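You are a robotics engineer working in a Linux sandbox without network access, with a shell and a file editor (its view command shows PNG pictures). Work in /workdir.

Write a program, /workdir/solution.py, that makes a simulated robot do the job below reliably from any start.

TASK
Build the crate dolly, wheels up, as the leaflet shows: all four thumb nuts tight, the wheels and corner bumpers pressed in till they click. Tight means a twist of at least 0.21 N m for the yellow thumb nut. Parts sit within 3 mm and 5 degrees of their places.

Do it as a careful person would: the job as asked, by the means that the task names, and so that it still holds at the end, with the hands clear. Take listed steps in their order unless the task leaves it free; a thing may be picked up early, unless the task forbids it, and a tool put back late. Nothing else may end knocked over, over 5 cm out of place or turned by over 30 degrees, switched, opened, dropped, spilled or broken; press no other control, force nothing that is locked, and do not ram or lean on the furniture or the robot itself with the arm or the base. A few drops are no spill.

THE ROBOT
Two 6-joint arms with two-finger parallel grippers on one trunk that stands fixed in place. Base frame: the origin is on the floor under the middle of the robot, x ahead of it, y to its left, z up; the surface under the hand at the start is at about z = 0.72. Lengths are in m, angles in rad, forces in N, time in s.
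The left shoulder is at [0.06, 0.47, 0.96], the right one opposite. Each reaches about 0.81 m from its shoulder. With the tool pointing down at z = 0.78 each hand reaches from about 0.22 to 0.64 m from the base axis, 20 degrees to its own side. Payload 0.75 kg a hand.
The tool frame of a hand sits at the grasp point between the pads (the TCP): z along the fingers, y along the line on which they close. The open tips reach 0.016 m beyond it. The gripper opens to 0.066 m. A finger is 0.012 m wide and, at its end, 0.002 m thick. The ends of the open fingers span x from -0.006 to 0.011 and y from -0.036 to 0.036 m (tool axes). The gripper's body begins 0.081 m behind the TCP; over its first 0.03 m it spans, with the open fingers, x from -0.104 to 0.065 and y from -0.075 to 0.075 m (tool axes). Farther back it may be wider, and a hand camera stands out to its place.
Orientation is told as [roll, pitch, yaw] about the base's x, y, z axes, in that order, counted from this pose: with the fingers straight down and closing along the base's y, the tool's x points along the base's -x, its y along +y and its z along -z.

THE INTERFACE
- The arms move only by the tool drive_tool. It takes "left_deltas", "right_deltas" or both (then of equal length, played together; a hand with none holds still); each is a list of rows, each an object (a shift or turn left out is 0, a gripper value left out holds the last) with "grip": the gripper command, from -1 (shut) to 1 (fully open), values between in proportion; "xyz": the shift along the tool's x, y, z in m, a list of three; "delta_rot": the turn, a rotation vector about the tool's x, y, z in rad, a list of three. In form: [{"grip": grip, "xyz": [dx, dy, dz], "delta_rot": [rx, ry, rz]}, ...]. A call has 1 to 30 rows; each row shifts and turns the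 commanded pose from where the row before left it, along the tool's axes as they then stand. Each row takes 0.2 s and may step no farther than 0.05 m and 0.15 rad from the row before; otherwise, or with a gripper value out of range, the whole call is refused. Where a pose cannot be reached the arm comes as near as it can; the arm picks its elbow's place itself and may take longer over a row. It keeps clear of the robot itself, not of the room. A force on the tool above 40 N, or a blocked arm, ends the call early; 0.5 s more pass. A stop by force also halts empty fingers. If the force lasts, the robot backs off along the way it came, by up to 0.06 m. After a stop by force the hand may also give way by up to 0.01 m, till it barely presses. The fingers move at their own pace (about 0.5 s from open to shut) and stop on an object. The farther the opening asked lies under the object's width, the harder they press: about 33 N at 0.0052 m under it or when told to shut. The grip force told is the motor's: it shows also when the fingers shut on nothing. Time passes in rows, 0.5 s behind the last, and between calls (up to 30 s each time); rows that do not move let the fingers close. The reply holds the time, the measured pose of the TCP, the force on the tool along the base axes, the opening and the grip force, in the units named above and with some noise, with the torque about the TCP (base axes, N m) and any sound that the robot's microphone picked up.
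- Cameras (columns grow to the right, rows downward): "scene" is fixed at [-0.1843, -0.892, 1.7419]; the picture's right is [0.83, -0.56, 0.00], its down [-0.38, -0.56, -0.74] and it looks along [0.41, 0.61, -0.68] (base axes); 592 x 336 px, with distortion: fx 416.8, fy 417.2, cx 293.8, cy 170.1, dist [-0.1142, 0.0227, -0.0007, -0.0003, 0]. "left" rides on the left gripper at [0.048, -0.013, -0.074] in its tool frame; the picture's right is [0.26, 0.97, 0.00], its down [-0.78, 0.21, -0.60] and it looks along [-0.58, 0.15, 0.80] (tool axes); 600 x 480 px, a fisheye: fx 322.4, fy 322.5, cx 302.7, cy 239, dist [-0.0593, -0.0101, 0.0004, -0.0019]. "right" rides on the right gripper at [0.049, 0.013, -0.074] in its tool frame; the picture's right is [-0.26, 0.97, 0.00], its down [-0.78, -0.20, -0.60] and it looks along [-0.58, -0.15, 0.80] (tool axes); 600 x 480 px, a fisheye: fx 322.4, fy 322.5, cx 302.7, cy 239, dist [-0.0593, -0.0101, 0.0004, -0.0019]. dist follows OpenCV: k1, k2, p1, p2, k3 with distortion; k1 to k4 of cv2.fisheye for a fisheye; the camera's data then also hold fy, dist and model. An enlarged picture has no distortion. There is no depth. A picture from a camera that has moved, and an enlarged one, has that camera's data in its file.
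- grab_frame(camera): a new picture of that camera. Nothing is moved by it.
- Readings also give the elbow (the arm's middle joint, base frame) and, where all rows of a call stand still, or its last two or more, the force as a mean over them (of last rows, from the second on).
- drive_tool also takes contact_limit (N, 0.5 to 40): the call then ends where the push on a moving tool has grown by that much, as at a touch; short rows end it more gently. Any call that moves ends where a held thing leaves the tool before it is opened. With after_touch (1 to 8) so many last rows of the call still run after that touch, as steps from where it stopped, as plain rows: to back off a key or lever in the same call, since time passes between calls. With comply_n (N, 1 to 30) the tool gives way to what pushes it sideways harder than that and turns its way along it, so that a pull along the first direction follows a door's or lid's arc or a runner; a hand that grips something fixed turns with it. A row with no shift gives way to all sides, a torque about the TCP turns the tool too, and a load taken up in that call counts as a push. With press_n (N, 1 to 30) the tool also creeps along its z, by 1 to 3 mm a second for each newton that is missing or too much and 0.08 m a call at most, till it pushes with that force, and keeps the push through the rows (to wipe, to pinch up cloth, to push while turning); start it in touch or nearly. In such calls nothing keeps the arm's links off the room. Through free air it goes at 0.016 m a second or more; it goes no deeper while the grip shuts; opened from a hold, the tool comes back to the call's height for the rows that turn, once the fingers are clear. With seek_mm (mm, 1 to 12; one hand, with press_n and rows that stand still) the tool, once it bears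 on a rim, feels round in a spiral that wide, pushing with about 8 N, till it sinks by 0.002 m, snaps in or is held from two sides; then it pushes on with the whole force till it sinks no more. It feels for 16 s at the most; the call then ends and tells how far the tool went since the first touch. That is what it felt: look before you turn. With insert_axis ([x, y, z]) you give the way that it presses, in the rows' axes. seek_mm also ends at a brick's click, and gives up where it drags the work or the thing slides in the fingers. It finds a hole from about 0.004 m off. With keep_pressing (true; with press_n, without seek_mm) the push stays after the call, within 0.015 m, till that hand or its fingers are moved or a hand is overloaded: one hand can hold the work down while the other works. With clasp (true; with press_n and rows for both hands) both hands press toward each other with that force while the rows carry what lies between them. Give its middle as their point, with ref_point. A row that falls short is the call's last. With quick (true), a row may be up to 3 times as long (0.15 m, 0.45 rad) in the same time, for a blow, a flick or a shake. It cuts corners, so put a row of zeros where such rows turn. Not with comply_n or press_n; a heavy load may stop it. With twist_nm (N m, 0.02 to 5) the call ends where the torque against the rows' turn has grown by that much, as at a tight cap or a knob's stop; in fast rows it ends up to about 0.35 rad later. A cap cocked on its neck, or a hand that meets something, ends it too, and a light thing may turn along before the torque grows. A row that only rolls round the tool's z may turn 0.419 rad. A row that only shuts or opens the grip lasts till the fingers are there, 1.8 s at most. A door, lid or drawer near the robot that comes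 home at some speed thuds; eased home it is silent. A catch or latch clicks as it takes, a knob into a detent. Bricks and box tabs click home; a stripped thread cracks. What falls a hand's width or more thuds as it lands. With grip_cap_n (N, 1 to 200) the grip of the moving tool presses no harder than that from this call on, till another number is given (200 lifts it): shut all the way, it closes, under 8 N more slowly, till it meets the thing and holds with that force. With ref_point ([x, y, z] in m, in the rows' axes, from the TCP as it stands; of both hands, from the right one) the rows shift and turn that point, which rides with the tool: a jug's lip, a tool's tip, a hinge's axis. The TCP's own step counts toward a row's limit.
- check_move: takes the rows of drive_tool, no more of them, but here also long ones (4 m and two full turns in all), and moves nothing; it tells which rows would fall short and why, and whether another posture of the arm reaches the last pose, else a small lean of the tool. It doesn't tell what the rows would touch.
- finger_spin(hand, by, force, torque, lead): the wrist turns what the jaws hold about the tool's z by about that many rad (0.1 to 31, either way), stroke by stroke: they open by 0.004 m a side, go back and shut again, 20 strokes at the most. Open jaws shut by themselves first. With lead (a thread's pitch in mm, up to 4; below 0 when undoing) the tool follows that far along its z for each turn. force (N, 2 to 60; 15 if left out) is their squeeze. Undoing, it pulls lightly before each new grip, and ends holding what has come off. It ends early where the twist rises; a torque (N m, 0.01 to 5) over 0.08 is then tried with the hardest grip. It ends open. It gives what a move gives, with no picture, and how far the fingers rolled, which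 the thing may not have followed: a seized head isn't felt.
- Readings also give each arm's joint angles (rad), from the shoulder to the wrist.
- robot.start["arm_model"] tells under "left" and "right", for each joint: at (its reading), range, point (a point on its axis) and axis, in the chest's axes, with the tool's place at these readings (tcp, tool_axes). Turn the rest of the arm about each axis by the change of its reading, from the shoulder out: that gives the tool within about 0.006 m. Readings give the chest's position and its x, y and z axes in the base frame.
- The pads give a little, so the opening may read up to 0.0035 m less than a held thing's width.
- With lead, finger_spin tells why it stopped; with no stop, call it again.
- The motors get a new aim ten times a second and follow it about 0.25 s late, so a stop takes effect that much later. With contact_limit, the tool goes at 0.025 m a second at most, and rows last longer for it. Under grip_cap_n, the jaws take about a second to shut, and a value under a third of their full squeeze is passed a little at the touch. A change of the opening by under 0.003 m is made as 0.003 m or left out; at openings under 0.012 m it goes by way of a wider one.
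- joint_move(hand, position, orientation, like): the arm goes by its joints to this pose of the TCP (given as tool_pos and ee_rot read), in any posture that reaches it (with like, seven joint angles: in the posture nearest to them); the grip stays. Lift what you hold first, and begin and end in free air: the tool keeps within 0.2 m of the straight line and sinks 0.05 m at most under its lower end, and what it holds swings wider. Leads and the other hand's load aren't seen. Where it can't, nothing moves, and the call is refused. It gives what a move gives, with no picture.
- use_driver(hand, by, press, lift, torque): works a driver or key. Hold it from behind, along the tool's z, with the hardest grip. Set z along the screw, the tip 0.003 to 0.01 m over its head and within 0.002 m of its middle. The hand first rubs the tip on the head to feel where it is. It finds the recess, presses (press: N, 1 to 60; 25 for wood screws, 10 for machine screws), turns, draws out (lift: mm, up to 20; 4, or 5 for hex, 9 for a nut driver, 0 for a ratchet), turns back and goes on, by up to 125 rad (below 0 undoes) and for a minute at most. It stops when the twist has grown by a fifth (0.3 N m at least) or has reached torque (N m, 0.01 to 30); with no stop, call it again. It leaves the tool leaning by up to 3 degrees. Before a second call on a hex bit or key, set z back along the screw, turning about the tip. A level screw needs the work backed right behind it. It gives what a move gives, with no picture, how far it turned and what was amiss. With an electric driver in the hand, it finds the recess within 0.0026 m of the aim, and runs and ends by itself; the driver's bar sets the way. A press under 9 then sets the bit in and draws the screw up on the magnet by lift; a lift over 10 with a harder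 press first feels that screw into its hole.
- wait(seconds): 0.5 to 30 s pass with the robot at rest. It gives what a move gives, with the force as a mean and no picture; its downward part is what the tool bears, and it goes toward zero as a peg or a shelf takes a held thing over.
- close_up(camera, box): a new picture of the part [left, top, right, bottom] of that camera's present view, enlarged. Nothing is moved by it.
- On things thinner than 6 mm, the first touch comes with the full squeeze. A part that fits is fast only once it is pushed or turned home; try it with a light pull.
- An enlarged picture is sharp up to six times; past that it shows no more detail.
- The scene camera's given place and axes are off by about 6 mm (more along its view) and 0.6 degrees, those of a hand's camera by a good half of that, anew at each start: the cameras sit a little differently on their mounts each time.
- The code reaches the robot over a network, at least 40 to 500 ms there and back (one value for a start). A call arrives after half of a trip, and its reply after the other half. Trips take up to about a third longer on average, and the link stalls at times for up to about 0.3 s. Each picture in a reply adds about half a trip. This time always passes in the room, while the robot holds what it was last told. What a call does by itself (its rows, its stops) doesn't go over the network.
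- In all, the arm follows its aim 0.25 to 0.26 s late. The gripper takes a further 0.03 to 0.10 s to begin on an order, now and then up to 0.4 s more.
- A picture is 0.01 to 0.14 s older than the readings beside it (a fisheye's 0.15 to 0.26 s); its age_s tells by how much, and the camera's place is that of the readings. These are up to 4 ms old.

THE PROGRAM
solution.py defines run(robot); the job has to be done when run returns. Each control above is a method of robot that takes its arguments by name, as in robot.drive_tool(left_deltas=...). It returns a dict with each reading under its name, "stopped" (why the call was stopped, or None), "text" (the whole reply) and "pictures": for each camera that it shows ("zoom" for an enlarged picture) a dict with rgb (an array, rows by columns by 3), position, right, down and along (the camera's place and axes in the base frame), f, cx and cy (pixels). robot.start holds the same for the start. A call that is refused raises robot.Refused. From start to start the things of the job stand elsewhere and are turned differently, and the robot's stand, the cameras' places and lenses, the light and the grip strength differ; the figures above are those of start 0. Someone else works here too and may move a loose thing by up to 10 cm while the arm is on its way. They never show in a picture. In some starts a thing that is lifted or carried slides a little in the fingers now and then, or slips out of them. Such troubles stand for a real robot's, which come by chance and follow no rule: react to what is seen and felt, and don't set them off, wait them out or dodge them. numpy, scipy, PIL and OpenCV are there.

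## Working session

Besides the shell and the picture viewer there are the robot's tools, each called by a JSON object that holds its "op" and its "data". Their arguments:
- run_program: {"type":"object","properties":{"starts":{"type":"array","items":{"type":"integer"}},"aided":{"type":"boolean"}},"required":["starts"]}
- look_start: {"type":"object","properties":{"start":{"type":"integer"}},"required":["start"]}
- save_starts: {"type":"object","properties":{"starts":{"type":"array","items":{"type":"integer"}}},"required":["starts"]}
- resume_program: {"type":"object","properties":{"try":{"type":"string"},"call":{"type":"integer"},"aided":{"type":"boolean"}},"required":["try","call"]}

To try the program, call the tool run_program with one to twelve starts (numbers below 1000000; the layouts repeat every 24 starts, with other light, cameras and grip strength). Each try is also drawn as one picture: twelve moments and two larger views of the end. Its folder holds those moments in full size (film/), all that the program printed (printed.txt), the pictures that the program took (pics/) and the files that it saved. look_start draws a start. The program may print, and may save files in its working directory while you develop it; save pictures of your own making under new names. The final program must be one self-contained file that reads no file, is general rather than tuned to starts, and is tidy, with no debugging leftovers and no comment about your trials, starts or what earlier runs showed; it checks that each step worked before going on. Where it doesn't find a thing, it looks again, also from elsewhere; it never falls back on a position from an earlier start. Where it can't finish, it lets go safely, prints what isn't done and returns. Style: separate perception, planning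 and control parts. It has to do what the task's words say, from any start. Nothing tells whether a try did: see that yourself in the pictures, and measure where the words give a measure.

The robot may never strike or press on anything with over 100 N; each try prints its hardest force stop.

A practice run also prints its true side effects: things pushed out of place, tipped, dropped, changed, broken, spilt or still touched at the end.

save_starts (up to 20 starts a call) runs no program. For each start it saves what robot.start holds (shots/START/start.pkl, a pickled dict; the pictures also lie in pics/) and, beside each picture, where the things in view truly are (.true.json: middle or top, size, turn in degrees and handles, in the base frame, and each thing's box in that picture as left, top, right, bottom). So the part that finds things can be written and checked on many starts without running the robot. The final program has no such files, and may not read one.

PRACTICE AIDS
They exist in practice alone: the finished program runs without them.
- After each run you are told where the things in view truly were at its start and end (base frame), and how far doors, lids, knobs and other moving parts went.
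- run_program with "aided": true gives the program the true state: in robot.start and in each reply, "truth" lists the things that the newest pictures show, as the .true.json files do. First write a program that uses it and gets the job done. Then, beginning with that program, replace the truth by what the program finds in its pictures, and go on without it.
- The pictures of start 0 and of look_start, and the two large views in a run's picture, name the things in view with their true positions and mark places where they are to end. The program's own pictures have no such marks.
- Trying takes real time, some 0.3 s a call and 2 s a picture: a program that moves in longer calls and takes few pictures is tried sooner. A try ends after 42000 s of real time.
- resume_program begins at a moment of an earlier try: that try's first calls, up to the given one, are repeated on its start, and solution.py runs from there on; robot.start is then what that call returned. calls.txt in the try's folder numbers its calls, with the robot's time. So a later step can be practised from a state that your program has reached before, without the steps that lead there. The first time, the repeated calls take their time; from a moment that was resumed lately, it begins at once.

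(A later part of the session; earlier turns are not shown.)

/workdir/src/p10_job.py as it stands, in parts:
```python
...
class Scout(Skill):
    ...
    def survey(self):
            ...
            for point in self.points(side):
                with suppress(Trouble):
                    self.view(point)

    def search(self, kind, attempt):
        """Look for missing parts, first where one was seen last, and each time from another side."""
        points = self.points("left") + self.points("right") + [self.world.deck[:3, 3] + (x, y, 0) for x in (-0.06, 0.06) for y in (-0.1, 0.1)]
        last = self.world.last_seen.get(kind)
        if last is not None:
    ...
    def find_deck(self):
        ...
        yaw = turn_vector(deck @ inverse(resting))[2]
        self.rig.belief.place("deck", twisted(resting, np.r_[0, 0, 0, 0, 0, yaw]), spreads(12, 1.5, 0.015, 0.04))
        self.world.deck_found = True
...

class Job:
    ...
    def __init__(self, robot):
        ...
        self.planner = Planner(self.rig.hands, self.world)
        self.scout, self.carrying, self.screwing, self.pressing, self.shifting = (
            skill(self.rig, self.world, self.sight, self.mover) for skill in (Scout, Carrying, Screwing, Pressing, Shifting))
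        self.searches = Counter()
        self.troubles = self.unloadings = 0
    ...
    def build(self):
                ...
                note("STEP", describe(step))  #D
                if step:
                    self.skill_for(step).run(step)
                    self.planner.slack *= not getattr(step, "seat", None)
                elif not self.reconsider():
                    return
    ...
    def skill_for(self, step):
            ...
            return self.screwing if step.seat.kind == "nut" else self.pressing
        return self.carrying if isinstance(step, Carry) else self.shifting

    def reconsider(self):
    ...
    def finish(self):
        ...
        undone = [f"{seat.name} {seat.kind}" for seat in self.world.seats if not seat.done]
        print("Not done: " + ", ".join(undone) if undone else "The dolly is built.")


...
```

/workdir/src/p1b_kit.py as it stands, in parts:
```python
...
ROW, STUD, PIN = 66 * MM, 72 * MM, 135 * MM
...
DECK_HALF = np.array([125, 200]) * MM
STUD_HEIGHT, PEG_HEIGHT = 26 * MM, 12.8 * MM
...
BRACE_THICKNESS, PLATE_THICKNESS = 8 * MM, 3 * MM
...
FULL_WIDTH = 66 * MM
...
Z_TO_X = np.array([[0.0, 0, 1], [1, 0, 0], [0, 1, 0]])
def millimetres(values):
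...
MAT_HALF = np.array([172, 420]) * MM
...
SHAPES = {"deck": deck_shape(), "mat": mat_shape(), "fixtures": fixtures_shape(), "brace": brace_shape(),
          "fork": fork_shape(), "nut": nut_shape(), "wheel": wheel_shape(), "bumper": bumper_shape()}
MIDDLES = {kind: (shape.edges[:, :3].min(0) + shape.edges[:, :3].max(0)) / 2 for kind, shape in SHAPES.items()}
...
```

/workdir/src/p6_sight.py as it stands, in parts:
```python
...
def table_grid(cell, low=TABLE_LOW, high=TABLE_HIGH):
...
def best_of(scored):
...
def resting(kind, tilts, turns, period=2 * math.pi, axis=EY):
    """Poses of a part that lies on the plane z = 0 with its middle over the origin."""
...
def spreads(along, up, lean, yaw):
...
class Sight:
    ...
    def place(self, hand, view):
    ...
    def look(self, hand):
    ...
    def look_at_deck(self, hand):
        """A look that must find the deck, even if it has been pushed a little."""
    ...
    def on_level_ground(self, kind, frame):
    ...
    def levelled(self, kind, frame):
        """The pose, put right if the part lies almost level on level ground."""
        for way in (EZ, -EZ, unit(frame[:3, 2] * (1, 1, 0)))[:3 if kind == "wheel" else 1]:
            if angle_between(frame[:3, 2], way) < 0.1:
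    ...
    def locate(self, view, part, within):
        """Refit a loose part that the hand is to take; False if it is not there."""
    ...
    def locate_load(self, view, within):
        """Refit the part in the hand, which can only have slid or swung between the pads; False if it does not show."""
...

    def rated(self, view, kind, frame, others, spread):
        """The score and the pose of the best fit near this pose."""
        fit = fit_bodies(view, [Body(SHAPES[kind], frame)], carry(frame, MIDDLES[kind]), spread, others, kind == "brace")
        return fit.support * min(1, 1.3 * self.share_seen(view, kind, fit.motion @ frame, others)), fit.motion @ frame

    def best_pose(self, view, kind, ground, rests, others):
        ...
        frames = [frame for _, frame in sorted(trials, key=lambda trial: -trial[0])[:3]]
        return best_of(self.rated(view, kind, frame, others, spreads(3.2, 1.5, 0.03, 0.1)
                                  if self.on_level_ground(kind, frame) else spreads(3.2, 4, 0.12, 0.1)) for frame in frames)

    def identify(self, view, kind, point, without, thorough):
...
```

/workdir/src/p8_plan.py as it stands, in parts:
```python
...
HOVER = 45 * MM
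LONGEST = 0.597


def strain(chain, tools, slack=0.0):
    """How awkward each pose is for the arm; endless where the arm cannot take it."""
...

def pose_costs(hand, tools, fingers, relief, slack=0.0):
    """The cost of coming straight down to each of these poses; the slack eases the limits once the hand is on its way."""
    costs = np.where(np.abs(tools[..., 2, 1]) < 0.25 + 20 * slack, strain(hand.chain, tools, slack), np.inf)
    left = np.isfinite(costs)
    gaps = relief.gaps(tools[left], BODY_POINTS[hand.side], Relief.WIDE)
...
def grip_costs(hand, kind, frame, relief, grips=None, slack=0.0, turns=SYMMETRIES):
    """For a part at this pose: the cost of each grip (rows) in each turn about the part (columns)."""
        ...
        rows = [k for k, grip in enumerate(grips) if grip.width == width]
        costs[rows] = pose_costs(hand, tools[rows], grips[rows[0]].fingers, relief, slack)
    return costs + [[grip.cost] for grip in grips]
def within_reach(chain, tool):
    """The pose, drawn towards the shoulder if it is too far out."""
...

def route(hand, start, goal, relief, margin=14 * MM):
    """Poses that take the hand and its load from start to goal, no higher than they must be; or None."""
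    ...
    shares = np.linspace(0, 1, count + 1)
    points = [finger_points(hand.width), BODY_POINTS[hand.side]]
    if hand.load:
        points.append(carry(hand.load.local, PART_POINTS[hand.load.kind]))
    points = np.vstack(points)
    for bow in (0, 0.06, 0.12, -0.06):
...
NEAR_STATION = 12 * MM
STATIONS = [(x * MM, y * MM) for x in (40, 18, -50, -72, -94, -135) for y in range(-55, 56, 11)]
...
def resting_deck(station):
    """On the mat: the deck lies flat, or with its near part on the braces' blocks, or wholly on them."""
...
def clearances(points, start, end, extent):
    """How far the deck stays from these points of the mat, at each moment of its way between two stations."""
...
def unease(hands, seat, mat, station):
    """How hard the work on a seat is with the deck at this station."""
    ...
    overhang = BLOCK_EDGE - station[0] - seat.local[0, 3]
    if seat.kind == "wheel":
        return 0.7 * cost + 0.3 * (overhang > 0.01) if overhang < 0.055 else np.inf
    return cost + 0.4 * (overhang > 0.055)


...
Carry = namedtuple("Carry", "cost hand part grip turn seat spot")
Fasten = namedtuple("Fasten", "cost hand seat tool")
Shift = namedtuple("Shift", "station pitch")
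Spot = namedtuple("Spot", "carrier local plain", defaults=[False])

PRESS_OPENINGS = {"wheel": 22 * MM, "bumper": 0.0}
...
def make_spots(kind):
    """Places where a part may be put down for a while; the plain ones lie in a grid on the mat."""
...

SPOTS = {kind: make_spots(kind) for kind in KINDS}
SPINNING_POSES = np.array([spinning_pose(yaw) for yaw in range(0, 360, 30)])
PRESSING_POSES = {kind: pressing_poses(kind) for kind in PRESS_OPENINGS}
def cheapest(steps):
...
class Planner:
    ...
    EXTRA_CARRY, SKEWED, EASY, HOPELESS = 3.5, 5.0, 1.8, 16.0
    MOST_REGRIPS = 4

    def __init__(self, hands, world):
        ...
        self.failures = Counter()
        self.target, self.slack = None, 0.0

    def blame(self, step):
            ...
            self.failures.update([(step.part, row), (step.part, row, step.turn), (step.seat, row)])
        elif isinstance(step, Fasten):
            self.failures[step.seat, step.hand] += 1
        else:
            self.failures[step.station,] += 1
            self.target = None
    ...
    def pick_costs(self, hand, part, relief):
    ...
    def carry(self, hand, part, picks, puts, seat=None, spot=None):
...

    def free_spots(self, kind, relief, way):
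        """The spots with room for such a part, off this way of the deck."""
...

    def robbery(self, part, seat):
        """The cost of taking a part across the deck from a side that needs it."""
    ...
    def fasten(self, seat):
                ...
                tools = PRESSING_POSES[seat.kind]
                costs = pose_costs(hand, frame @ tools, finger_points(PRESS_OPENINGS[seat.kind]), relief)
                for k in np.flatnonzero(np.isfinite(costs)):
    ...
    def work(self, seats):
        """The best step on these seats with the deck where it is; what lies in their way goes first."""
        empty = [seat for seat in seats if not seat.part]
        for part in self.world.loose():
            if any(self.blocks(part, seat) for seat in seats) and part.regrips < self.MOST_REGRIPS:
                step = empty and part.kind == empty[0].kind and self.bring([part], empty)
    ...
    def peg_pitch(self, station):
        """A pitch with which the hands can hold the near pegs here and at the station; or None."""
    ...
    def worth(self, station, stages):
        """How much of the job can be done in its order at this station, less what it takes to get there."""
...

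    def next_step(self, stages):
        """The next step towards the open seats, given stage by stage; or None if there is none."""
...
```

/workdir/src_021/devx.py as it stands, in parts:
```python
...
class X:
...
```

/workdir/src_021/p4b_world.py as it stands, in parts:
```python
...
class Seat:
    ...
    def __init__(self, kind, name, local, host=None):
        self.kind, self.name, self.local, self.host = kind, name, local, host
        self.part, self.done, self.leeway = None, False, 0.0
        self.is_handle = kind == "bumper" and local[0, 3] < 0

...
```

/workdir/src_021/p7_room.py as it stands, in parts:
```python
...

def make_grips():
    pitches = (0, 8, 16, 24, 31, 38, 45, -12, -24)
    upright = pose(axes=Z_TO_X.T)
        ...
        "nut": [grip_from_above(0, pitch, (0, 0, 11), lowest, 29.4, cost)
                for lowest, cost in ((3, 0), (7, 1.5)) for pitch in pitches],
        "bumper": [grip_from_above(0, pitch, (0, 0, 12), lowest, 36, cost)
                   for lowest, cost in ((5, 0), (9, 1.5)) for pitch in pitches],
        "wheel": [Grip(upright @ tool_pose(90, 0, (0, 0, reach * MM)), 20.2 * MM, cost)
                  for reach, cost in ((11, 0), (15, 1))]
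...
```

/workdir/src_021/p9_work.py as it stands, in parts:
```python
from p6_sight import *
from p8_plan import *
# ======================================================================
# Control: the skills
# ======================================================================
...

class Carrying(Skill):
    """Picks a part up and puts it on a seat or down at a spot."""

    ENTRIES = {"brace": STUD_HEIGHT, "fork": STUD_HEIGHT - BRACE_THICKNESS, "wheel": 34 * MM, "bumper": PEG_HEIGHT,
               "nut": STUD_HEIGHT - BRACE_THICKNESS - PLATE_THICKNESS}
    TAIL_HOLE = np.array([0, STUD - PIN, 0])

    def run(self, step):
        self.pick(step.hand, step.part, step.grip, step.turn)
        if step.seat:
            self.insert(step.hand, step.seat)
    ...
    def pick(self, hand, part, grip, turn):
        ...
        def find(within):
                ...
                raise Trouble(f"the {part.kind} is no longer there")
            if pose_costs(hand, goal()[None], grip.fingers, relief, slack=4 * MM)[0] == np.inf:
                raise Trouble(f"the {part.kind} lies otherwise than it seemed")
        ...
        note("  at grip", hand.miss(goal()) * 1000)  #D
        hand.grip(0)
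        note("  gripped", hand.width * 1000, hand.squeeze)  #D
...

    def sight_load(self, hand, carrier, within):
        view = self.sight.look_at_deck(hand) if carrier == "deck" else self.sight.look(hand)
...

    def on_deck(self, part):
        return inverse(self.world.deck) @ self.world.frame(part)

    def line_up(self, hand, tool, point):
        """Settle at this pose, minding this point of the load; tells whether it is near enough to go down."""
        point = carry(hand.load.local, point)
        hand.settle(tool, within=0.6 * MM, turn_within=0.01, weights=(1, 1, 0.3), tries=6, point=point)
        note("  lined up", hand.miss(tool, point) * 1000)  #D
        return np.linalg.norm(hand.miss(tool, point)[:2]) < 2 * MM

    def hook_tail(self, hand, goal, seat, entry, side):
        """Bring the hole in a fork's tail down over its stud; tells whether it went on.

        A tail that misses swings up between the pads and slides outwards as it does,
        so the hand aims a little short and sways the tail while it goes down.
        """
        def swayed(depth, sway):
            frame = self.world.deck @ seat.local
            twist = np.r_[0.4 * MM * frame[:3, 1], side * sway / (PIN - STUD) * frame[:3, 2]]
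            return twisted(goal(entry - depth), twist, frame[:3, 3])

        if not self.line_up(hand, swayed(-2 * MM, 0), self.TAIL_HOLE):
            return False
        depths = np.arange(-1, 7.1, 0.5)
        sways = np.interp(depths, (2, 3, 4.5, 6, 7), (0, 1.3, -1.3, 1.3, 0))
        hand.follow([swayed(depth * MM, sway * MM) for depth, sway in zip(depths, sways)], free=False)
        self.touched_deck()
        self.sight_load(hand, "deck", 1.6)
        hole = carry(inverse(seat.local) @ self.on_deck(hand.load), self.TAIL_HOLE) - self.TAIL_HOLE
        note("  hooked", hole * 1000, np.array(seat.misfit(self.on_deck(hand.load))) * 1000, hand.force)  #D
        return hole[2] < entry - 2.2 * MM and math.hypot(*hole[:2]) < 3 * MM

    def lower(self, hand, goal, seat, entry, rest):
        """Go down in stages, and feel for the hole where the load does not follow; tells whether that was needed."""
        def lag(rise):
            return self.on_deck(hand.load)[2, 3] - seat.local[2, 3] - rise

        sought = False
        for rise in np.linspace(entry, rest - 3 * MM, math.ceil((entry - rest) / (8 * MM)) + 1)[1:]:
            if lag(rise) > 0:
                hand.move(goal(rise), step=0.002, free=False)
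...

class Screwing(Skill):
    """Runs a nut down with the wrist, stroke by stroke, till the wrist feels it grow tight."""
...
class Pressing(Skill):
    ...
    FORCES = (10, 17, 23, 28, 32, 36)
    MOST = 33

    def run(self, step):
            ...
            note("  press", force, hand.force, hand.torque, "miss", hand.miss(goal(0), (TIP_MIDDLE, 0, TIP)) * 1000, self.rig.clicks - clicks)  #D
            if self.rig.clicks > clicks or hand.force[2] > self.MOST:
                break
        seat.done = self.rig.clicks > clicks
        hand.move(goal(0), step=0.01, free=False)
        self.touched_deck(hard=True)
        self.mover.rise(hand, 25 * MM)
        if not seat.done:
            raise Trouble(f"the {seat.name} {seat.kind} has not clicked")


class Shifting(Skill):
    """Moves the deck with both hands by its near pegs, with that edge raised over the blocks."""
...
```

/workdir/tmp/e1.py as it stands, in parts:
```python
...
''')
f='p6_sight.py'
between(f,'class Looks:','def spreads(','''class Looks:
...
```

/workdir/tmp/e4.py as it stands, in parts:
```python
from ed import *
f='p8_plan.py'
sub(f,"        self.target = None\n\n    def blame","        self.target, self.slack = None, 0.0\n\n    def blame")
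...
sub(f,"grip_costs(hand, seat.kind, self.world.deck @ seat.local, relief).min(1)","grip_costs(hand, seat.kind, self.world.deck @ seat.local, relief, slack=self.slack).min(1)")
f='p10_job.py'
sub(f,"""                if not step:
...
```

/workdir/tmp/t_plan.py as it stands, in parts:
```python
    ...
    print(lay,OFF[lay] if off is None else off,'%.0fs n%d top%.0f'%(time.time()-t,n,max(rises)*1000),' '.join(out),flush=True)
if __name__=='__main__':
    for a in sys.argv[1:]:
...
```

```bash
cd /workdir/tmp; cat > e2.py <<'EOF'
from ed import *
f='p6_sight.py'
sub(f,'[:3 if kind == "wheel" else 1]','[:3 if kind == "wheel" else 2]')
sub(f,'''    def rated(self, view, kind, frame, others, spread):
        """The score and the pose of the best fit near this pose."""
        fit = fit_bodies(view, [Body(SHAPES[kind], frame)], carry(frame, MIDDLES[kind]), spread, others, kind == "brace")
''','''    def rated(self, view, kind, frame, others, spread, search=True):
        """The score and the pose of the best fit near this pose."""
        fit = fit_bodies(view, [Body(SHAPES[kind], frame)], carry(frame, MIDDLES[kind]), spread, others, search)
''')
sub(f,'''        return best_of(self.rated(view, kind, frame, others, spreads(3.2, 1.5, 0.03, 0.1)
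                                  if self.on_level_ground(kind, frame) else spreads(3.2, 4, 0.12, 0.1)) for frame in frames)
''','''        tight, wide = spreads(3.2, 1.5, 0.03, 0.1), spreads(3.2, 4, 0.12, 0.1)
        return best_of(self.rated(view, kind, frame, others, tight if self.on_level_ground(kind, frame) else wide, False)
                       for frame in frames)
''')
f='p7_room.py'
sub(f,'''                for lowest, cost in ((3, 0), (7, 1.5)) for pitch in pitches],
''','''                for lowest, cost in ((3, 0), (7, 1.5)) for pitch in pitches] + turning_grips(11, 29.4, 0),
''')
sub(f,'''                   for lowest, cost in ((5, 0), (9, 1.5)) for pitch in pitches],
''','''                   for lowest, cost in ((5, 0), (9, 1.5)) for pitch in pitches] + turning_grips(10.5, 36, 4),
''')
sub(f,'''def make_grips():
''','''def turning_grips(height, width, depth):
    """Grips for a round part that lies on its side or upside down."""
    return [Grip(tool_pose(0, side * pitch, (0, 0, height * MM), reach * MM), width * MM, 1.0)
            for side in (1, -1) for pitch, reach in ((45, 3), (90, 5), (135, depth))]


def make_grips():
''')
f='p8_plan.py'
sub(f,'''LONGEST = 0.597
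''','''LONGEST = 0.597
MOST_ROLL = {"brace": 0.65, "nut": 0.4}
''')
sub(f,'''def pose_costs(hand, tools, fingers, relief, slack=0.0):''','''def pose_costs(hand, kind, tools, fingers, relief, slack=0.0):''')
sub(f,'''    costs = np.where(np.abs(tools[..., 2, 1]) < 0.25 + 20 * slack, strain(hand.chain, tools, slack), np.inf)
''','''    level = np.abs(tools[..., 2, 1]) < MOST_ROLL.get(kind, 0.25) + 20 * slack
    costs = np.where(level, strain(hand.chain, tools, slack), np.inf)
''')
sub(f,'pose_costs(hand, tools[rows],','pose_costs(hand, kind, tools[rows],')
sub(f,'pose_costs(hand, frame @ tools, finger_points(PRESS','pose_costs(hand, seat.kind, frame @ tools, finger_points(PRESS')
sub(f,'def route(hand, start, goal, relief, margin=14 * MM):','def route(hand, start, goal, relief):')
sub(f,'''    points = [finger_points(hand.width), BODY_POINTS[hand.side]]
    if hand.load:
        points.append(carry(hand.load.local, PART_POINTS[hand.load.kind]))
''','''    points, margin = [finger_points(hand.width), BODY_POINTS[hand.side]], 14 * MM
    if hand.load:
        points.append(carry(hand.load.local, PART_POINTS[hand.load.kind]))
        margin += 14 * MM * (hand.load.kind == "brace")
''')
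sub(f,'''    if seat.kind == "wheel":
        return 0.7 * cost + 0.3 * (overhang > 0.01) if overhang < 0.055 else np.inf
    return cost + 0.4 * (overhang > 0.055)
''','''    if overhang > 0.055:
        return np.inf if seat.kind in ("nut", "wheel") else cost + 0.4
    return 0.7 * cost + 0.3 * (overhang > 0.01) if seat.kind == "wheel" else cost
''')
sub(f,'''Shift = namedtuple("Shift", "station pitch")
''','''Nudge = namedtuple("Nudge", "cost hand part start end")
Shift = namedtuple("Shift", "station pitch")
''')
sub(f,'''SPOTS = {kind: make_spots(kind) for kind in KINDS}
''','''def side_spots(kind, radius):
    """Places where a round part may stand on its rim, halfway through being turned over."""
    return [Spot("mat", pose((x * MM, y * MM, radius), about_z(yaw * DEG) @ Z_TO_X) @ pose(-MIDDLES[kind]), True)
            for x in (-110, -30, 50) for y in range(-385, 386, 55) for yaw in range(0, 360, 45)]


SPOTS = {kind: make_spots(kind) for kind in KINDS}
SIDE_SPOTS = {"nut": side_spots("nut", 14.7 * MM), "bumper": side_spots("bumper", 18 * MM)}
''')
sub(f,'''        elif isinstance(step, Fasten):
            self.failures[step.seat, step.hand] += 1
        else:
''','''        elif isinstance(step, Fasten):
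            self.failures[step.seat, step.hand] += 1
        elif isinstance(step, Shift):
''')
between(f,'    def free_spots(','    def robbery(','''    def free_spots(self, kind, spots, relief, way):
        """Of these spots, those with room for such a part, off this way of the deck."""
        def cost(spot):
            points = carry(spot.local, PART_POINTS[kind])[:, :2]
            if spot.carrier == "deck":
                return max(0, (np.abs(points) - DECK_HALF).max()) / (30 * MM)
            fits = (np.abs(points) < MAT_HALF - 4 * MM).all() and clearances(points, *way, extent).min() > 25 * MM
            return 1.0 * (spot.plain and kind == "wheel") if fits else np.inf

        extent, points = self.extent(), PART_POINTS[kind]
        spots = [spot for spot in spots if cost(spot) < np.inf]
        frames = np.array([self.world.carrier_frame(spot.carrier) @ spot.local for spot in spots]).reshape(-1, 4, 4)
        costs = relief.crowding(frames, points, (-3 if kind == "wheel" else -0.7) * MM) + [*map(cost, spots)]
        costs += 4 * (relief.gaps(frames, points, Relief.WIDE) < -5 * MM) * [spot.carrier == "mat" for spot in spots]
        return [(spot, frame, cost) for spot, frame, cost in zip(spots, frames, costs) if cost < np.inf]

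    def put_down(self, part, relief, onward, way):
        """The best carry to a free spot, counting what comes after; or else a step that turns the part over."""
        if part.kind == "fork" and part.local[2, 2] < 0.5:
            return self.nudge(part, relief)
        return (self.carry_to_spot(part, SPOTS[part.kind], 48 if part.kind == "fork" else 12, relief, onward, way)
                or self.carry_to_spot(part, SIDE_SPOTS.get(part.kind, ()), 64, relief, onward, way))

    def carry_to_spot(self, part, spots, count, relief, onward, way):
        spots, steps, known = self.free_spots(part.kind, spots, relief, way), [], {}
        for hand in self.hands.values():
            picks = self.pick_costs(hand, part, relief)
            for k in self.promising(hand, spots, count) if picks.min() < np.inf else ():
                spot, frame, crowding = spots[k]
                if k not in known:
                    known[k] = {h: grip_costs(h, part.kind, frame, relief).min(1) for h in self.hands.values()}
                steps.append(self.carry(hand, part, picks, known[k][hand] + crowding + onward(known[k]), spot=spot))
        return cheapest(steps)

    def promising(self, hand, spots, count):
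        """The special spots, and of the plain ones some in easy reach of this hand and some between the hands."""
        places = np.array([frame[:2, 3] for _, frame, _ in spots]).reshape(-1, 2)
        crowding = 0.1 * np.array([cost for _, _, cost in spots])
        reaches = {h: np.linalg.norm(places - h.chain.shoulder[:2], axis=1) for h in self.hands.values()}
        return {*(k for k, (spot, _, _) in enumerate(spots) if not spot.plain),
                *np.argsort(np.abs(reaches[hand] - 0.42) + crowding)[:count],
                *np.argsort(np.max(list(reaches.values()), axis=0) + crowding)[:count // 2]}

    def nudge(self, part, relief):
        """A push with the shut fingers that tips a fork over which lies on its side or on its cheeks."""
        frame, steps = self.world.frame(part), []
        if abs(frame[2, 0]) > 0.7:
            pushes = [((math.copysign(9.3, frame[2, 0]), -32, 3), -frame[:3, 2])]
        else:
            pushes = [((16.3 * side, -10, 7), -side * frame[:3, 0]) for side in (1, -1)]
        for point, way in pushes if self.nudges < self.MOST_NUDGES else ():
            tips = carry(frame, millimetres(point)) + np.outer((-9 * MM, 22 * MM), unit(way * (1, 1, 0)))
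            tools = np.array([[tool_pose(yaw, pitch, end) for end in tips]
                              for yaw in range(0, 360, 20) for pitch in range(0, 41, 10)])
            for hand in self.hands.values():
                costs = pose_costs(hand, "fork", tools, finger_points(0), relief).sum(1)
                costs += 5 * (Relief(self.world).gaps(tools[:, 0], finger_points(0), Relief.TIGHT) < 0)
                steps.append(Nudge(2 * self.EXTRA_CARRY + costs.min(), hand, part, *inverse(frame) @ tools[costs.argmin()]))
        return cheapest(steps)

    def spot_for_load(self, hand):
        """The nearest spot at which the hand can put down what it holds, as it holds it; or None."""
        relief, part = Relief(self.world), hand.load
        grips = [Grip(inverse(part.local), hand.width)]
        for spots in (SPOTS[part.kind], SIDE_SPOTS.get(part.kind, ())):
            step = cheapest(Carry(grip_costs(hand, part.kind, frame, relief, grips).min() + crowding
                                  + 5 * distance(frame[:3, 3], hand.tool[:3, 3]), hand, part, grips[0], 0, None, spot)
                            for spot, frame, crowding in self.free_spots(part.kind, spots, relief, (self.station,) * 2))
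            if step:
                return step

    def put_away(self, part, way):
        def onward(costs):
            return 0.5 * min(cost.min() for cost in costs.values()) if part.kind != "brace" else 0

        return self.put_down(part, Relief(self.world, [part]), onward, way)

''')
sub(f,'''    MOST_REGRIPS = 4
''','''    MOST_REGRIPS, MOST_NUDGES = 4, 6
''')
sub(f,'''        self.target, self.slack = None, 0.0
''','''        self.target, self.slack, self.nudges = None, 0.0, 0
''')
between(f,'    def next_step(self, stages):',None,'''    def reaches(self, part, station):
        """Whether a hand can get at a part that rides on the deck, with the deck at this station."""
        frame = self.world.mat @ resting_deck(station) @ part.local
        tools = frame @ SYMMETRIES[part.kind][:, None] @ np.array([grip.tool for grip in GRIPS[part.kind]])
        return min(strain(hand.chain, tools).min() for hand in self.hands.values()) < self.EASY

    def move_deck(self, stages, helps):
        """The next step that takes the deck to the best of the stations that help; or None."""
        stations = [station for station in STATIONS if self.failures[station,] < 2 and helps(station)
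                    and distance(station, self.station) > NEAR_STATION and self.peg_pitch(station) is not None]
        for station in sorted(stations, key=lambda station: -self.worth(station, stages))[:4]:
            step = self.shift(station)
            if step:
                return step
        self.target = None

    def next_step(self, stages):
        """The next step towards the open seats, given stage by stage; or None if there is none."""
        def eases_work(station):
            return any(unease(self.hands, seat, self.world.mat, station) < min(self.EASY - 0.2, cost - 0.4)
                       for seat, cost in costs.items())

        def fetches_part(station):
            return any(self.reaches(part, station) and not self.reaches(part, self.station)
                       for part in self.world.loose(stages[0][0].kind) if part.carrier == "deck")

        if self.target and distance(self.target, self.station) > NEAR_STATION and self.peg_pitch(self.target) is not None:
            step = self.shift(self.target)
            if step:
                return step
        self.target = None
        costs = {seat: unease(self.hands, seat, self.world.mat, self.station) for seat in stages[0]}
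        return (self.work([seat for seat in stages[0] if costs[seat] < self.EASY])
                or self.move_deck(stages, eases_work)
                or self.work([seat for seat in stages[0] if costs[seat] < np.inf])
                or self.move_deck(stages, fetches_part))
''')
sub(f,'''        empty = [seat for seat in seats if not seat.part]
        for part in self.world.loose():
''','''        empty = [seat for seat in seats if not seat.part]
        for part in self.world.loose():
''')

f='p9_work.py'
between(f,'class Carrying(Skill):','    def run(self, step):','''class Carrying(Skill):
    """Picks a part up and puts it on a seat or down at a spot."""

    ENTRIES = {"brace": STUD_HEIGHT, "fork": STUD_HEIGHT - BRACE_THICKNESS, "wheel": 34 * MM, "bumper": PEG_HEIGHT,
               "nut": STUD_HEIGHT - BRACE_THICKNESS - PLATE_THICKNESS}
    TRIES = {"brace": (8, 0.7), "fork": (8, 0.6), "nut": (12, 0.4), "wheel": (4, 0.7), "bumper": (4, 0.7)}
    TAIL_HOLE = np.array([0, STUD - PIN, 0])
    LAG = 3.5 * MM

''')
sub(f,'if pose_costs(hand, goal()[None], grip.fingers, relief, slack=4 * MM)[0] == np.inf:','if pose_costs(hand, part.kind, goal()[None], grip.fingers, relief, slack=4 * MM)[0] == np.inf:')
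between(f,'    def sight_load(','    def on_deck(','''    def check_hold(self, hand, goal, within):
        """Look at the load and the deck, and make sure that the load can go on as it is now held."""
        part, held = hand.load, hand.load.local
        view = self.sight.look_at_deck(hand)
        hand.check_load()
        if not self.sight.locate_load(view, within):
            raise Trouble(f"the {part.kind} does not show in the hand")
        if np.linalg.norm(twist_between(held, part.local)[3:]) > 0.15:
            note("  SWUNG", twist_between(held, part.local) * 1000)  #D
            self.mover.rise(hand, 18 * MM)
        if pose_costs(hand, part.kind, goal(0)[None], finger_points(hand.width), Relief(self.world), 5 * MM)[0] == np.inf:
            raise Trouble(f"the {part.kind} has slid too far in the hand")

    def approach(self, hand, carrier, local):
        """Bring the load over its place; gives the tool's pose for any height over that."""
        local = self.turned_for(hand, carrier, local)

        def goal(rise):
            return self.world.carrier_frame(carrier) @ shifted(local, rise * EZ) @ inverse(hand.load.local)

        self.mover.hover(hand, goal(HOVER))
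        return goal

    def insert(self, hand, seat):
        """Try round the seat in a growing spiral, and against the drift that the misses show."""
        def aimed(rise):
            return shifted(goal(rise), self.world.deck[:3, :3] @ (offset - drift))

        part, clicks = hand.load, self.rig.clicks
        entry, rest = self.ENTRIES[seat.kind], UNFASTENED[seat.kind] * (seat.kind == "nut")
        tries, spacing = self.TRIES[seat.kind]
        goal, drift = self.approach(hand, "deck", seat.local), np.zeros(3)
        self.check_hold(hand, goal, 3)
        for attempt in range(tries):
            offset = spacing * MM * math.sqrt(attempt) * about_z(2.4 * attempt)[:, 0]
            hand.move(aimed(entry + 5 * MM), step=0.006, free=not attempt)
            self.check_hold(hand, goal, 1.5 if attempt else 0.8)
            if not self.line_up(hand, aimed, seat):
                continue
            if self.enter(hand, aimed, seat, rest):
                break
            note("  MISS", attempt, "offset", offset * 1000, "drift", drift * 1000, "landing", self.landing(part, seat) * 1000)  #D
            drift = np.clip(drift + 0.4 * (self.landing(part, seat) - offset) * (1, 1, 0), -1.5 * MM, 1.5 * MM)
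        else:
            raise Trouble(f"the {seat.name} {seat.kind} does not go on")
        self.world.seat(part, seat, rest)
        seat.done |= self.rig.clicks > clicks
        self.let_go(hand, part.width + 13 * MM)
        self.touched_deck(hard=seat.kind in PRESS_OPENINGS)
        self.verify(self.sight.look_at_deck(hand), seat, rest)

''')
between(f,'    def on_deck(','class Screwing(','''    def on_deck(self, part):
        return inverse(self.world.deck) @ self.world.frame(part)

    def landing(self, part, seat):
        """On the deck: how far the hole that goes on first is from its place."""
        hole = self.TAIL_HOLE * (seat.kind == "fork")
        return carry(self.on_deck(part), hole) - carry(seat.local, hole)

    def line_up(self, hand, goal, seat):
        """Settle just over the seat; tells whether the load is near enough to go down."""
        tool = goal(self.ENTRIES[seat.kind] + 2.3 * MM)
        point = carry(hand.load.local, self.TAIL_HOLE * (seat.kind == "fork"))
        hand.settle(tool, within=0.6 * MM, turn_within=0.01, weights=(1, 1, 0.3), tries=6, point=point)
        note("  lined up", hand.miss(tool, point) * 1000)  #D
        return np.linalg.norm(hand.miss(tool, point)[:2]) < 2 * MM

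    def enter(self, hand, goal, seat, rest):
        """Go down from just over the seat; tells whether the load has reached its rest."""
        height = self.ENTRIES[seat.kind]
        if seat.kind == "fork":
            if not self.hook_tail(hand, goal, seat):
                return False
            height -= 5 * MM
        self.lower(hand, goal, seat, height - 5.5 * MM, rest)
        self.check_hold(hand, goal, 1.5)
        note("  down", np.array(seat.misfit(self.on_deck(hand.load))) * 1000, hand.force)  #D
        return seat.holds(self.on_deck(hand.load), slack=1.8)

    def hook_tail(self, hand, goal, seat):
        """Bring the hole in a fork's tail down over its stud; tells whether it went on.

        A tail that misses swings up between the pads and slides outwards as it does,
        so the hand aims a little short and sways the tail while it goes down.
        """
        frame, entry = self.world.deck @ seat.local, self.ENTRIES["fork"]
        depths = np.arange(-1, 7.1, 0.5) * MM
        sways = np.interp(depths, millimetres((2, 3, 4.5, 6, 7)), millimetres((0, 1.3, -1.3, 1.3, 0)))
        twists = [np.r_[0.4 * MM * frame[:3, 1], sway / (PIN - STUD) * frame[:3, 2]] for sway in sways]
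        hand.follow([twisted(goal(entry - depth), twist, frame[:3, 3]) for depth, twist in zip(depths, twists)], free=False)
        self.touched_deck()
        self.check_hold(hand, goal, 1.6)
        landing = self.landing(hand.load, seat)
        note("  hooked", landing * 1000, np.array(seat.misfit(self.on_deck(hand.load))) * 1000, hand.force)  #D
        return landing[2] < entry - 2.2 * MM and math.hypot(*landing[:2]) < 3 * MM

    def lower(self, hand, goal, seat, first, rest):
        """Go down in stages as far as the load follows; for a wheel or a bumper that does not, feel for the way in."""
        def lag(rise):
            return self.on_deck(hand.load)[2, 3] - seat.local[2, 3] - rise

        last = rest - 3 * MM
        for rise in np.linspace(first, last, math.ceil((first - last) / (8 * MM)) + 1):
            if lag(rise) > 0:
                hand.move(goal(rise), step=0.002, free=False)
            note("  lower", rise * 1000, "lag", lag(rise) * 1000, hand.force)  #D
            if lag(max(rise, rest)) > self.LAG and seat.kind in PRESS_OPENINGS:
                hand.seek(-self.world.deck[:3, 2])
                note("  SEEK", lag(rise) * 1000, (self.on_deck(hand.load) - seat.local)[:2, 3] * 1000, hand.force)  #D
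                self.touched_deck(hard=True)
                if lag(max(rise, rest)) < self.LAG:
                    dragged = self.landing(hand.load, seat) * (1, 1, 0)
                    self.rig.belief.frames["deck"] = self.world.deck @ pose(0.7 * dragged)
            if lag(max(rise, rest)) > self.LAG:
                break
        self.touched_deck()

    def put_down(self, hand, spot):
        part = hand.load
        goal = self.approach(hand, spot.carrier, spot.local)
        view = self.sight.look_at_deck(hand) if spot.carrier == "deck" else self.sight.look(hand)
        hand.check_load()
        self.sight.locate_load(view, 3)
        if strain(hand.chain, goal(0), 5 * MM) == np.inf:
            raise Trouble(f"the {part.kind} has slid too far in the hand")
        hand.move(goal(10 * MM), step=0.008)
        hand.settle(goal(8 * MM), within=1.2 * MM, weights=(1, 1, 0.4), tries=3)
        hand.move(goal(-2 * MM), step=0.003, free=False)
        self.world.put(part, self.world.frame(part), spot.carrier)
        part.regrips += 1
        self.let_go(hand, part.width + 13 * MM)
        if not self.sight.locate(self.sight.look(hand), part, 3):
            self.world.forget(part)

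    def abandon(self, hand):
        """Lower the load, turned as it is, at the lowest place nearby, and let go."""
        part, relief = hand.load, Relief(self.world)
        points = np.vstack([carry(part.local, PART_POINTS[part.kind]), finger_points(hand.width), BODY_POINTS[hand.side]])
        shifts = table_grid(0.02, (-0.1, -0.1), (0.11, 0.11)).reshape(-1, 3) * (1, 1, 0)
        tools = np.array([shifted(hand.tool, shift) for shift in shifts])
        tools[:, 2, 3] -= relief.gaps(tools, points, Relief.ROOMY)
        fitting = np.isfinite(strain(hand.chain, tools, 6 * MM)) & self.world.over_mat(tools[:, :3, 3], -0.03)
        tool = tools[np.argmin(tools[:, 2, 3] + 0.1 * np.linalg.norm(shifts, axis=1) + ~fitting)]
        try:
            self.mover.travel(hand, within_reach(hand.chain, shifted(tool, 25 * MM * EZ)))
            hand.move(tool, step=0.005, free=False)
        finally:
            self.world.forget(part)
            self.let_go(hand, part.width + 13 * MM)


class Nudging(Skill):
    """Tips a fallen fork over with the shut fingers."""

    def run(self, step):
        hand, part = step.hand, step.part
        hand.grip(FULL_WIDTH)
        self.mover.hover(hand, shifted(self.world.frame(part) @ step.start, HOVER * EZ))
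        found = self.sight.locate(self.sight.look(hand), part, 4)
        start, end = self.world.frame(part) @ step.start, self.world.frame(part) @ step.end
        self.world.forget(part)
        if found:
            hand.grip(1 * MM)
            hand.move(shifted(start, 15 * MM * EZ), step=0.008)
            hand.settle(shifted(start, 12 * MM * EZ), within=1.5 * MM, tries=3)
            hand.move(start, step=0.004)
            hand.move(end, step=0.003, free=False)
            self.mover.rise(hand, 50 * MM)


''')
sub(f,'''        if not seat.done:
            raise Trouble(f"the {seat.name} {seat.kind} has not clicked")
''','''        if not seat.done:
            seat.silent_presses += 1
            seat.done = seat.silent_presses >= self.MOST_PRESSES
            raise Trouble(f"the {seat.name} {seat.kind} has not clicked")
''')
sub(f,'''    MOST = 33
''','''    MOST_FORCE, MOST_PRESSES = 33, 3
''')
sub(f,'hand.force[2] > self.MOST:','hand.force[2] > self.MOST_FORCE:')
sub(f,'''        seat.done = self.rig.clicks > clicks
        hand.move(goal(0), step=0.01, free=False)
''','''        seat.done = self.rig.clicks > clicks
        hand.move(goal(0), step=0.01, free=False)
''')
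sub('p4b_world.py','''        self.part, self.done, self.leeway = None, False, 0.0
''','''        self.part, self.done, self.leeway, self.silent_presses = None, False, 0.0, 0
''')
f='p10_job.py'
sub(f,'spreads(12, 1.5, 0.015, 0.04))','spreads(12, 2.5, 0.03, 0.04))')
sub(f,'''        self.scout, self.carrying, self.screwing, self.pressing, self.shifting = (
            skill(self.rig, self.world, self.sight, self.mover) for skill in (Scout, Carrying, Screwing, Pressing, Shifting))
''','''        self.scout, self.carrying, self.nudging, self.screwing, self.pressing, self.shifting = (
            skill(self.rig, self.world, self.sight, self.mover)
            for skill in (Scout, Carrying, Nudging, Screwing, Pressing, Shifting))
''')
sub(f,'''        return self.carrying if isinstance(step, Carry) else self.shifting
''','''        return {Carry: self.carrying, Nudge: self.nudging, Shift: self.shifting}[type(step)]
''')
sub(f,'''                if step:
                    self.skill_for(step).run(step)
''','''                if step:
                    self.planner.nudges += isinstance(step, Nudge)
                    self.skill_for(step).run(step)
''')
sub(f,'''        print("Not done: " + ", ".join(undone) if undone else "The dolly is built.")
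''','''        silent = [f"{seat.name} {seat.kind}" for seat in self.world.seats if seat.silent_presses >= Pressing.MOST_PRESSES]
        print("Not done: " + ", ".join(undone) if undone else "The dolly is built.")
        if silent:
            print("Pressed with full force, but not heard to click: " + ", ".join(silent))
''')
EOF
python3 e2.py; cd ../src; python3 -c "import p10_job"; cd ../tmp; time python3 t_fake.py 0 10
```

```text
The dolly is built.
0 calls 951 time 1568 troubles 0
The dolly is built.
10 calls 1056 time 1765 troubles 0
real	0m27.514s
user	0m23.722s
sys	0m3.973s
```

```bash
cd /workdir/tmp; cat > e3.py <<'EOF'
from ed import *
f='p9_work.py'
sub(f,'''        """Try round the seat in a growing spiral, and against the drift that the misses show."""
''','''        """Try round the seat in a growing spiral, and against the drift that the misses show.

        A fork is aimed a little short, as a tail that catches swings up between the pads and slides outwards.
        """
''')
sub(f,'''        goal, drift = self.approach(hand, "deck", seat.local), np.zeros(3)
''','''        drift = -0.4 * MM * seat.local[:3, 1] * (seat.kind == "fork")
        goal = self.approach(hand, "deck", seat.local)
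''')
between(f,'''        """Bring the hole in a fork's tail''','''        self.touched_deck()
        self.check_hold(hand, goal, 1.6)''','''        """Sway the hole in a fork's tail down over its stud; tells whether it went on."""
        frame, entry = self.world.deck @ seat.local, self.ENTRIES["fork"]
        depths = np.arange(-1, 7.1, 0.5)
        sways = np.interp(depths, (2, 3, 4.5, 6, 7), (0, 1.3, -1.3, 1.3, 0)) * MM / (PIN - STUD)
        hand.follow([twisted(goal(entry - depth * MM), np.r_[0, 0, 0, sway * frame[:3, 2]], frame[:3, 3])
                     for depth, sway in zip(depths, sways)], free=False)
''')
sub(f,'''        try:
            self.mover.travel(hand, within_reach(hand.chain, shifted(tool, 25 * MM * EZ)))
            hand.move(tool, step=0.005, free=False)
        finally:
            self.world.forget(part)
            self.let_go(hand, part.width + 13 * MM)
''','''        with suppress(Trouble):
            self.mover.travel(hand, within_reach(hand.chain, shifted(tool, 25 * MM * EZ)))
        with suppress(Trouble):
            hand.move(shifted(hand.tool, -relief.gaps(hand.tool, points, Relief.TIGHT) * EZ), step=0.005, free=False)
        self.world.forget(part)
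        self.let_go(hand, part.width + 13 * MM)
''')
sub(f,'hand.grip(1 * MM)','hand.grip(0)')
sub(f,'from p8_plan import *\n','from p8_plan import *\nfrom contextlib import suppress\n')
EOF
python3 e3.py; cat > t_plan2.py <<'EOF'
from t_plan import *
import t_plan
from p6_sight import resting
def scen(lay,kind,rest,xy,carrier='mat',station=None):
    old=t_plan.setup
    def setup(l,off=None):
        rig,w=old(l,off)
        for s in w.seats:
            if KINDS.index(s.kind)<KINDS.index(kind):
                p=w.loose(s.kind)[0] if w.loose(s.kind) else Part(s.kind,'deck',np.eye(4))
                if p not in w.parts: w.parts.append(p)
                w.seat(p,s); s.done=True
        for k in KINDS[KINDS.index(kind)+1:]:
            for s in w.seats:
                if s.kind==k: s.done=True
        p=w.loose(kind)[0]; p.carrier=carrier; p.local=shifted(rest,np.r_[np.array(xy)*MM,0])
        return rig,w
    t_plan.setup=setup
    try: sim(lay)
    finally: t_plan.setup=old
if __name__=='__main__':
    for lay in (0,5):
        print('inverted nut'); scen(lay,'nut',resting('nut',[180],1)[0],(-110,-330)); scen(lay,'nut',resting('nut',[180],1)[0],(-100,20),'deck')
        print('side nut'); scen(lay,'nut',resting('nut',[90],10)[3],(-110,-330)); scen(lay,'nut',resting('nut',[90],10)[7],(-100,20),'deck')
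        print('leaning nut'); scen(lay,'nut',resting('nut',[36],10)[3],(-110,-330)); scen(lay,'nut',resting('nut',[36],10)[8],(105,20),'deck')
        print('inverted bumper'); scen(lay,'bumper',resting('bumper',[180],1)[0],(-110,-330))
        print('side bumper'); scen(lay,'bumper',resting('bumper',[90],10)[2],(-110,-330))
EOF
time python3 t_plan2.py
```

```text
inverted nut
0 (0, 0) 2s n10 top835 [0, 0, 4, 4, 4] Lnu:nl0/0 fl1 Rnu:nr14/12 fr1 <<-50,22 p8>> Lnu:fl1/1 fl0 Rnu:@m-116,-32445/45!19 Rnu:fr47/44!7 fr0
0 (0, 0) 1s n8 top832 [0, 0, 4, 4, 4] Lnu:nl0/0 fl1 Rnu:nr14/12 fr1 <<-50,22 p8>> Lnu:fl1/1 fl0 STUCK nut['far right'][array([-100.,   20.,   16.])]
side nut
0 (0, 0) 2s n9 top832 [0, 0, 4, 4, 4] Lnu:nl0/0 fl1 Rnu:nr14/12 fr1 <<-50,22 p8>> Lnu:fl1/1 fl0 Rnu:fr47/44!9 fr0
0 (0, 0) 2s n10 top838 [0, 0, 4, 4, 4] Lnu:nl0/0 fl1 Rnu:nr14/12 fr1 <<-50,22 p8>> Lnu:fl1/1 fl0 Lnu:@m-38,2751/0!12 Lnu:fr45/44!7 fr0
leaning nut
0 (0, 0) 1s n9 top833 [0, 0, 4, 4, 4] Lnu:nl0/0 fl1 Rnu:nr14/12 fr1 <<-50,22 p8>> Lnu:fl1/1 fl0 Rnu:fr21/15 fr0
0 (0, 0) 2s n8 top832 [0, 0, 4, 4, 4] Lnu:nl0/0 fl1 Rnu:nr14/12 fr1 <<-50,22 p8>> Lnu:fl1/1 fl0 STUCK nut['far right'][array([104.,  24.,   5.])]
inverted bumper
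0 (0, 0) 2s n9 top810 [0, 0, 0, 0, 4] Lbu:fl11/12 fl18 Rbu:fr15/24 fr12 Lbu:nl0/0 fl0 Rbu:@m-103,-33745/45!20 Rbu:nr45/45!7 fr0
side bumper
0 (0, 0) 1s n8 top808 [0, 0, 0, 0, 4] Lbu:fl11/12 fl18 Rbu:fr15/24 fr12 Lbu:nl0/0 fl0 Rbu:nr45/45!9 fr0
inverted nut
5 (0.1, 0.05) 2s n9 top839 [0, 0, 3, 4, 5] Lnu:nl7/8 fl1 <<-94,33 p8>> Lnu:fl9/6 fl0 Rnu:@m-116,-32445/45!20 Rnu:nr47/44!8 fr0 MISSING nut
5 (0.1, 0.05) 2s n9 top840 [0, 0, 3, 4, 5] Lnu:nl7/8 fl1 <<-94,33 p8>> Lnu:fl9/6 fl0 Rnu:@m-116,-32443/45!19 Rnu:nr47/44!8 fr0 MISSING nut
side nut
5 (0.1, 0.05) 1s n8 top839 [0, 0, 3, 4, 5] Lnu:nl7/8 fl1 <<-94,33 p8>> Lnu:fl9/6 fl0 Rnu:nr45/44!8 fr0 MISSING nut
5 (0.1, 0.05) 1s n8 top831 [0, 0, 3, 4, 5] Lnu:nl7/8 fl1 <<-94,33 p8>> Lnu:fl9/6 fl0 Lnu:nr46/43!7 fr0 MISSING nut
leaning nut
5 (0.1, 0.05) 1s n8 top838 [0, 0, 3, 4, 5] Lnu:nl7/8 fl1 <<-94,33 p8>> Lnu:fl9/6 fl0 Rnu:nr20/15 fr0 MISSING nut
5 (0.1, 0.05) 17s n69 top831 [0, 0, 3, 4, 5] Lnu:nl7/8 fl1 <<-94,33 p8>> Lnu:fl9/6 fl0 <<-94,-55 p8>> <<-135,-22 p8>> <<-94,-55 p8>> <<-135,-22 p8>> <<-94,-55 p8>> <<-135,-22 p8>> <<-94,-55 p8>> <<-135,-22 p8>> <<-94,-55 p8>> <<-135,-22 p8>> <<-94,-55 p8>> <<-135,-22 p8>> <<-94,-55 p8>> <<-135,-22 p8>> <<-94,-55 p8>> <<-135,-22 p8>> <<-94,-55 p8>> <<-135,-22 p8>> <<-94,-55 p8>> <<-135,-22 p8>> <<-94,-55 p8>> <<-135,-22 p8>> <<-94,-55 p8>> <<-135,-22 p8>> <<-94,-55 p8>> <<-135,-22 p8>> <<-94,-55 p8>> <<-135,-22 p8>> <<-94,-55 p8>> <<-135,-22 p8>> <<-94,-55 p8>> <<-135,-22 p8>> <<-94,-55 p8>> <<-135,-22 p8>> <<-94,-55 p8>> <<-135,-22 p8>> <<-94,-55 p8>> <<-135,-22 p8>> <<-94,-55 p8>> <<-135,-22 p8>> <<-94,-55 p8>> <<-135,-22 p8>> <<-94,-55 p8>> <<-135,-22 p8>> <<-94,-55 p8>> <<-135,-22 p8>> <<-94,-55 p8>> <<-135,-22 p8>> <<-94,-55 p8>> <<-135,-22 p8>> <<-94,-55 p8>> <<-135,-22 p8>> <<-94,-55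 p8>> <<-135,-22 p8>> <<-94,-55 p8>> <<-135,-22 p8>> <<-94,-55 p8>> <<-135,-22 p8>> <<-94,-55 p8>> <<-135,-22 p8>> <<-94,-55 p8>> <<-135,-22 p8>> <<-94,-55 p8>> <<-135,-22 p8>> <<-94,-55 p8>>
inverted bumper
5 (0.1, 0.05) 2s n10 top811 [0, 0, 0, 0, 5] Lbu:fl45/45!7 fl36 <<-50,0 p8>> Rbu:fr24/24 fr17 <<40,0 p8>> Lbu:nl0/0 fl0 Rbu:nr30/31 fr0
side bumper
5 (0.1, 0.05) 2s n10 top811 [0, 0, 0, 0, 5] Lbu:fl45/45!7 fl36 <<-50,0 p8>> Rbu:fr24/24 fr17 <<40,0 p8>> Lbu:nl0/0 fl0 Rbu:nr30/31 fr0
real	0m41.709s
user	0m38.104s
sys	0m3.705s
```

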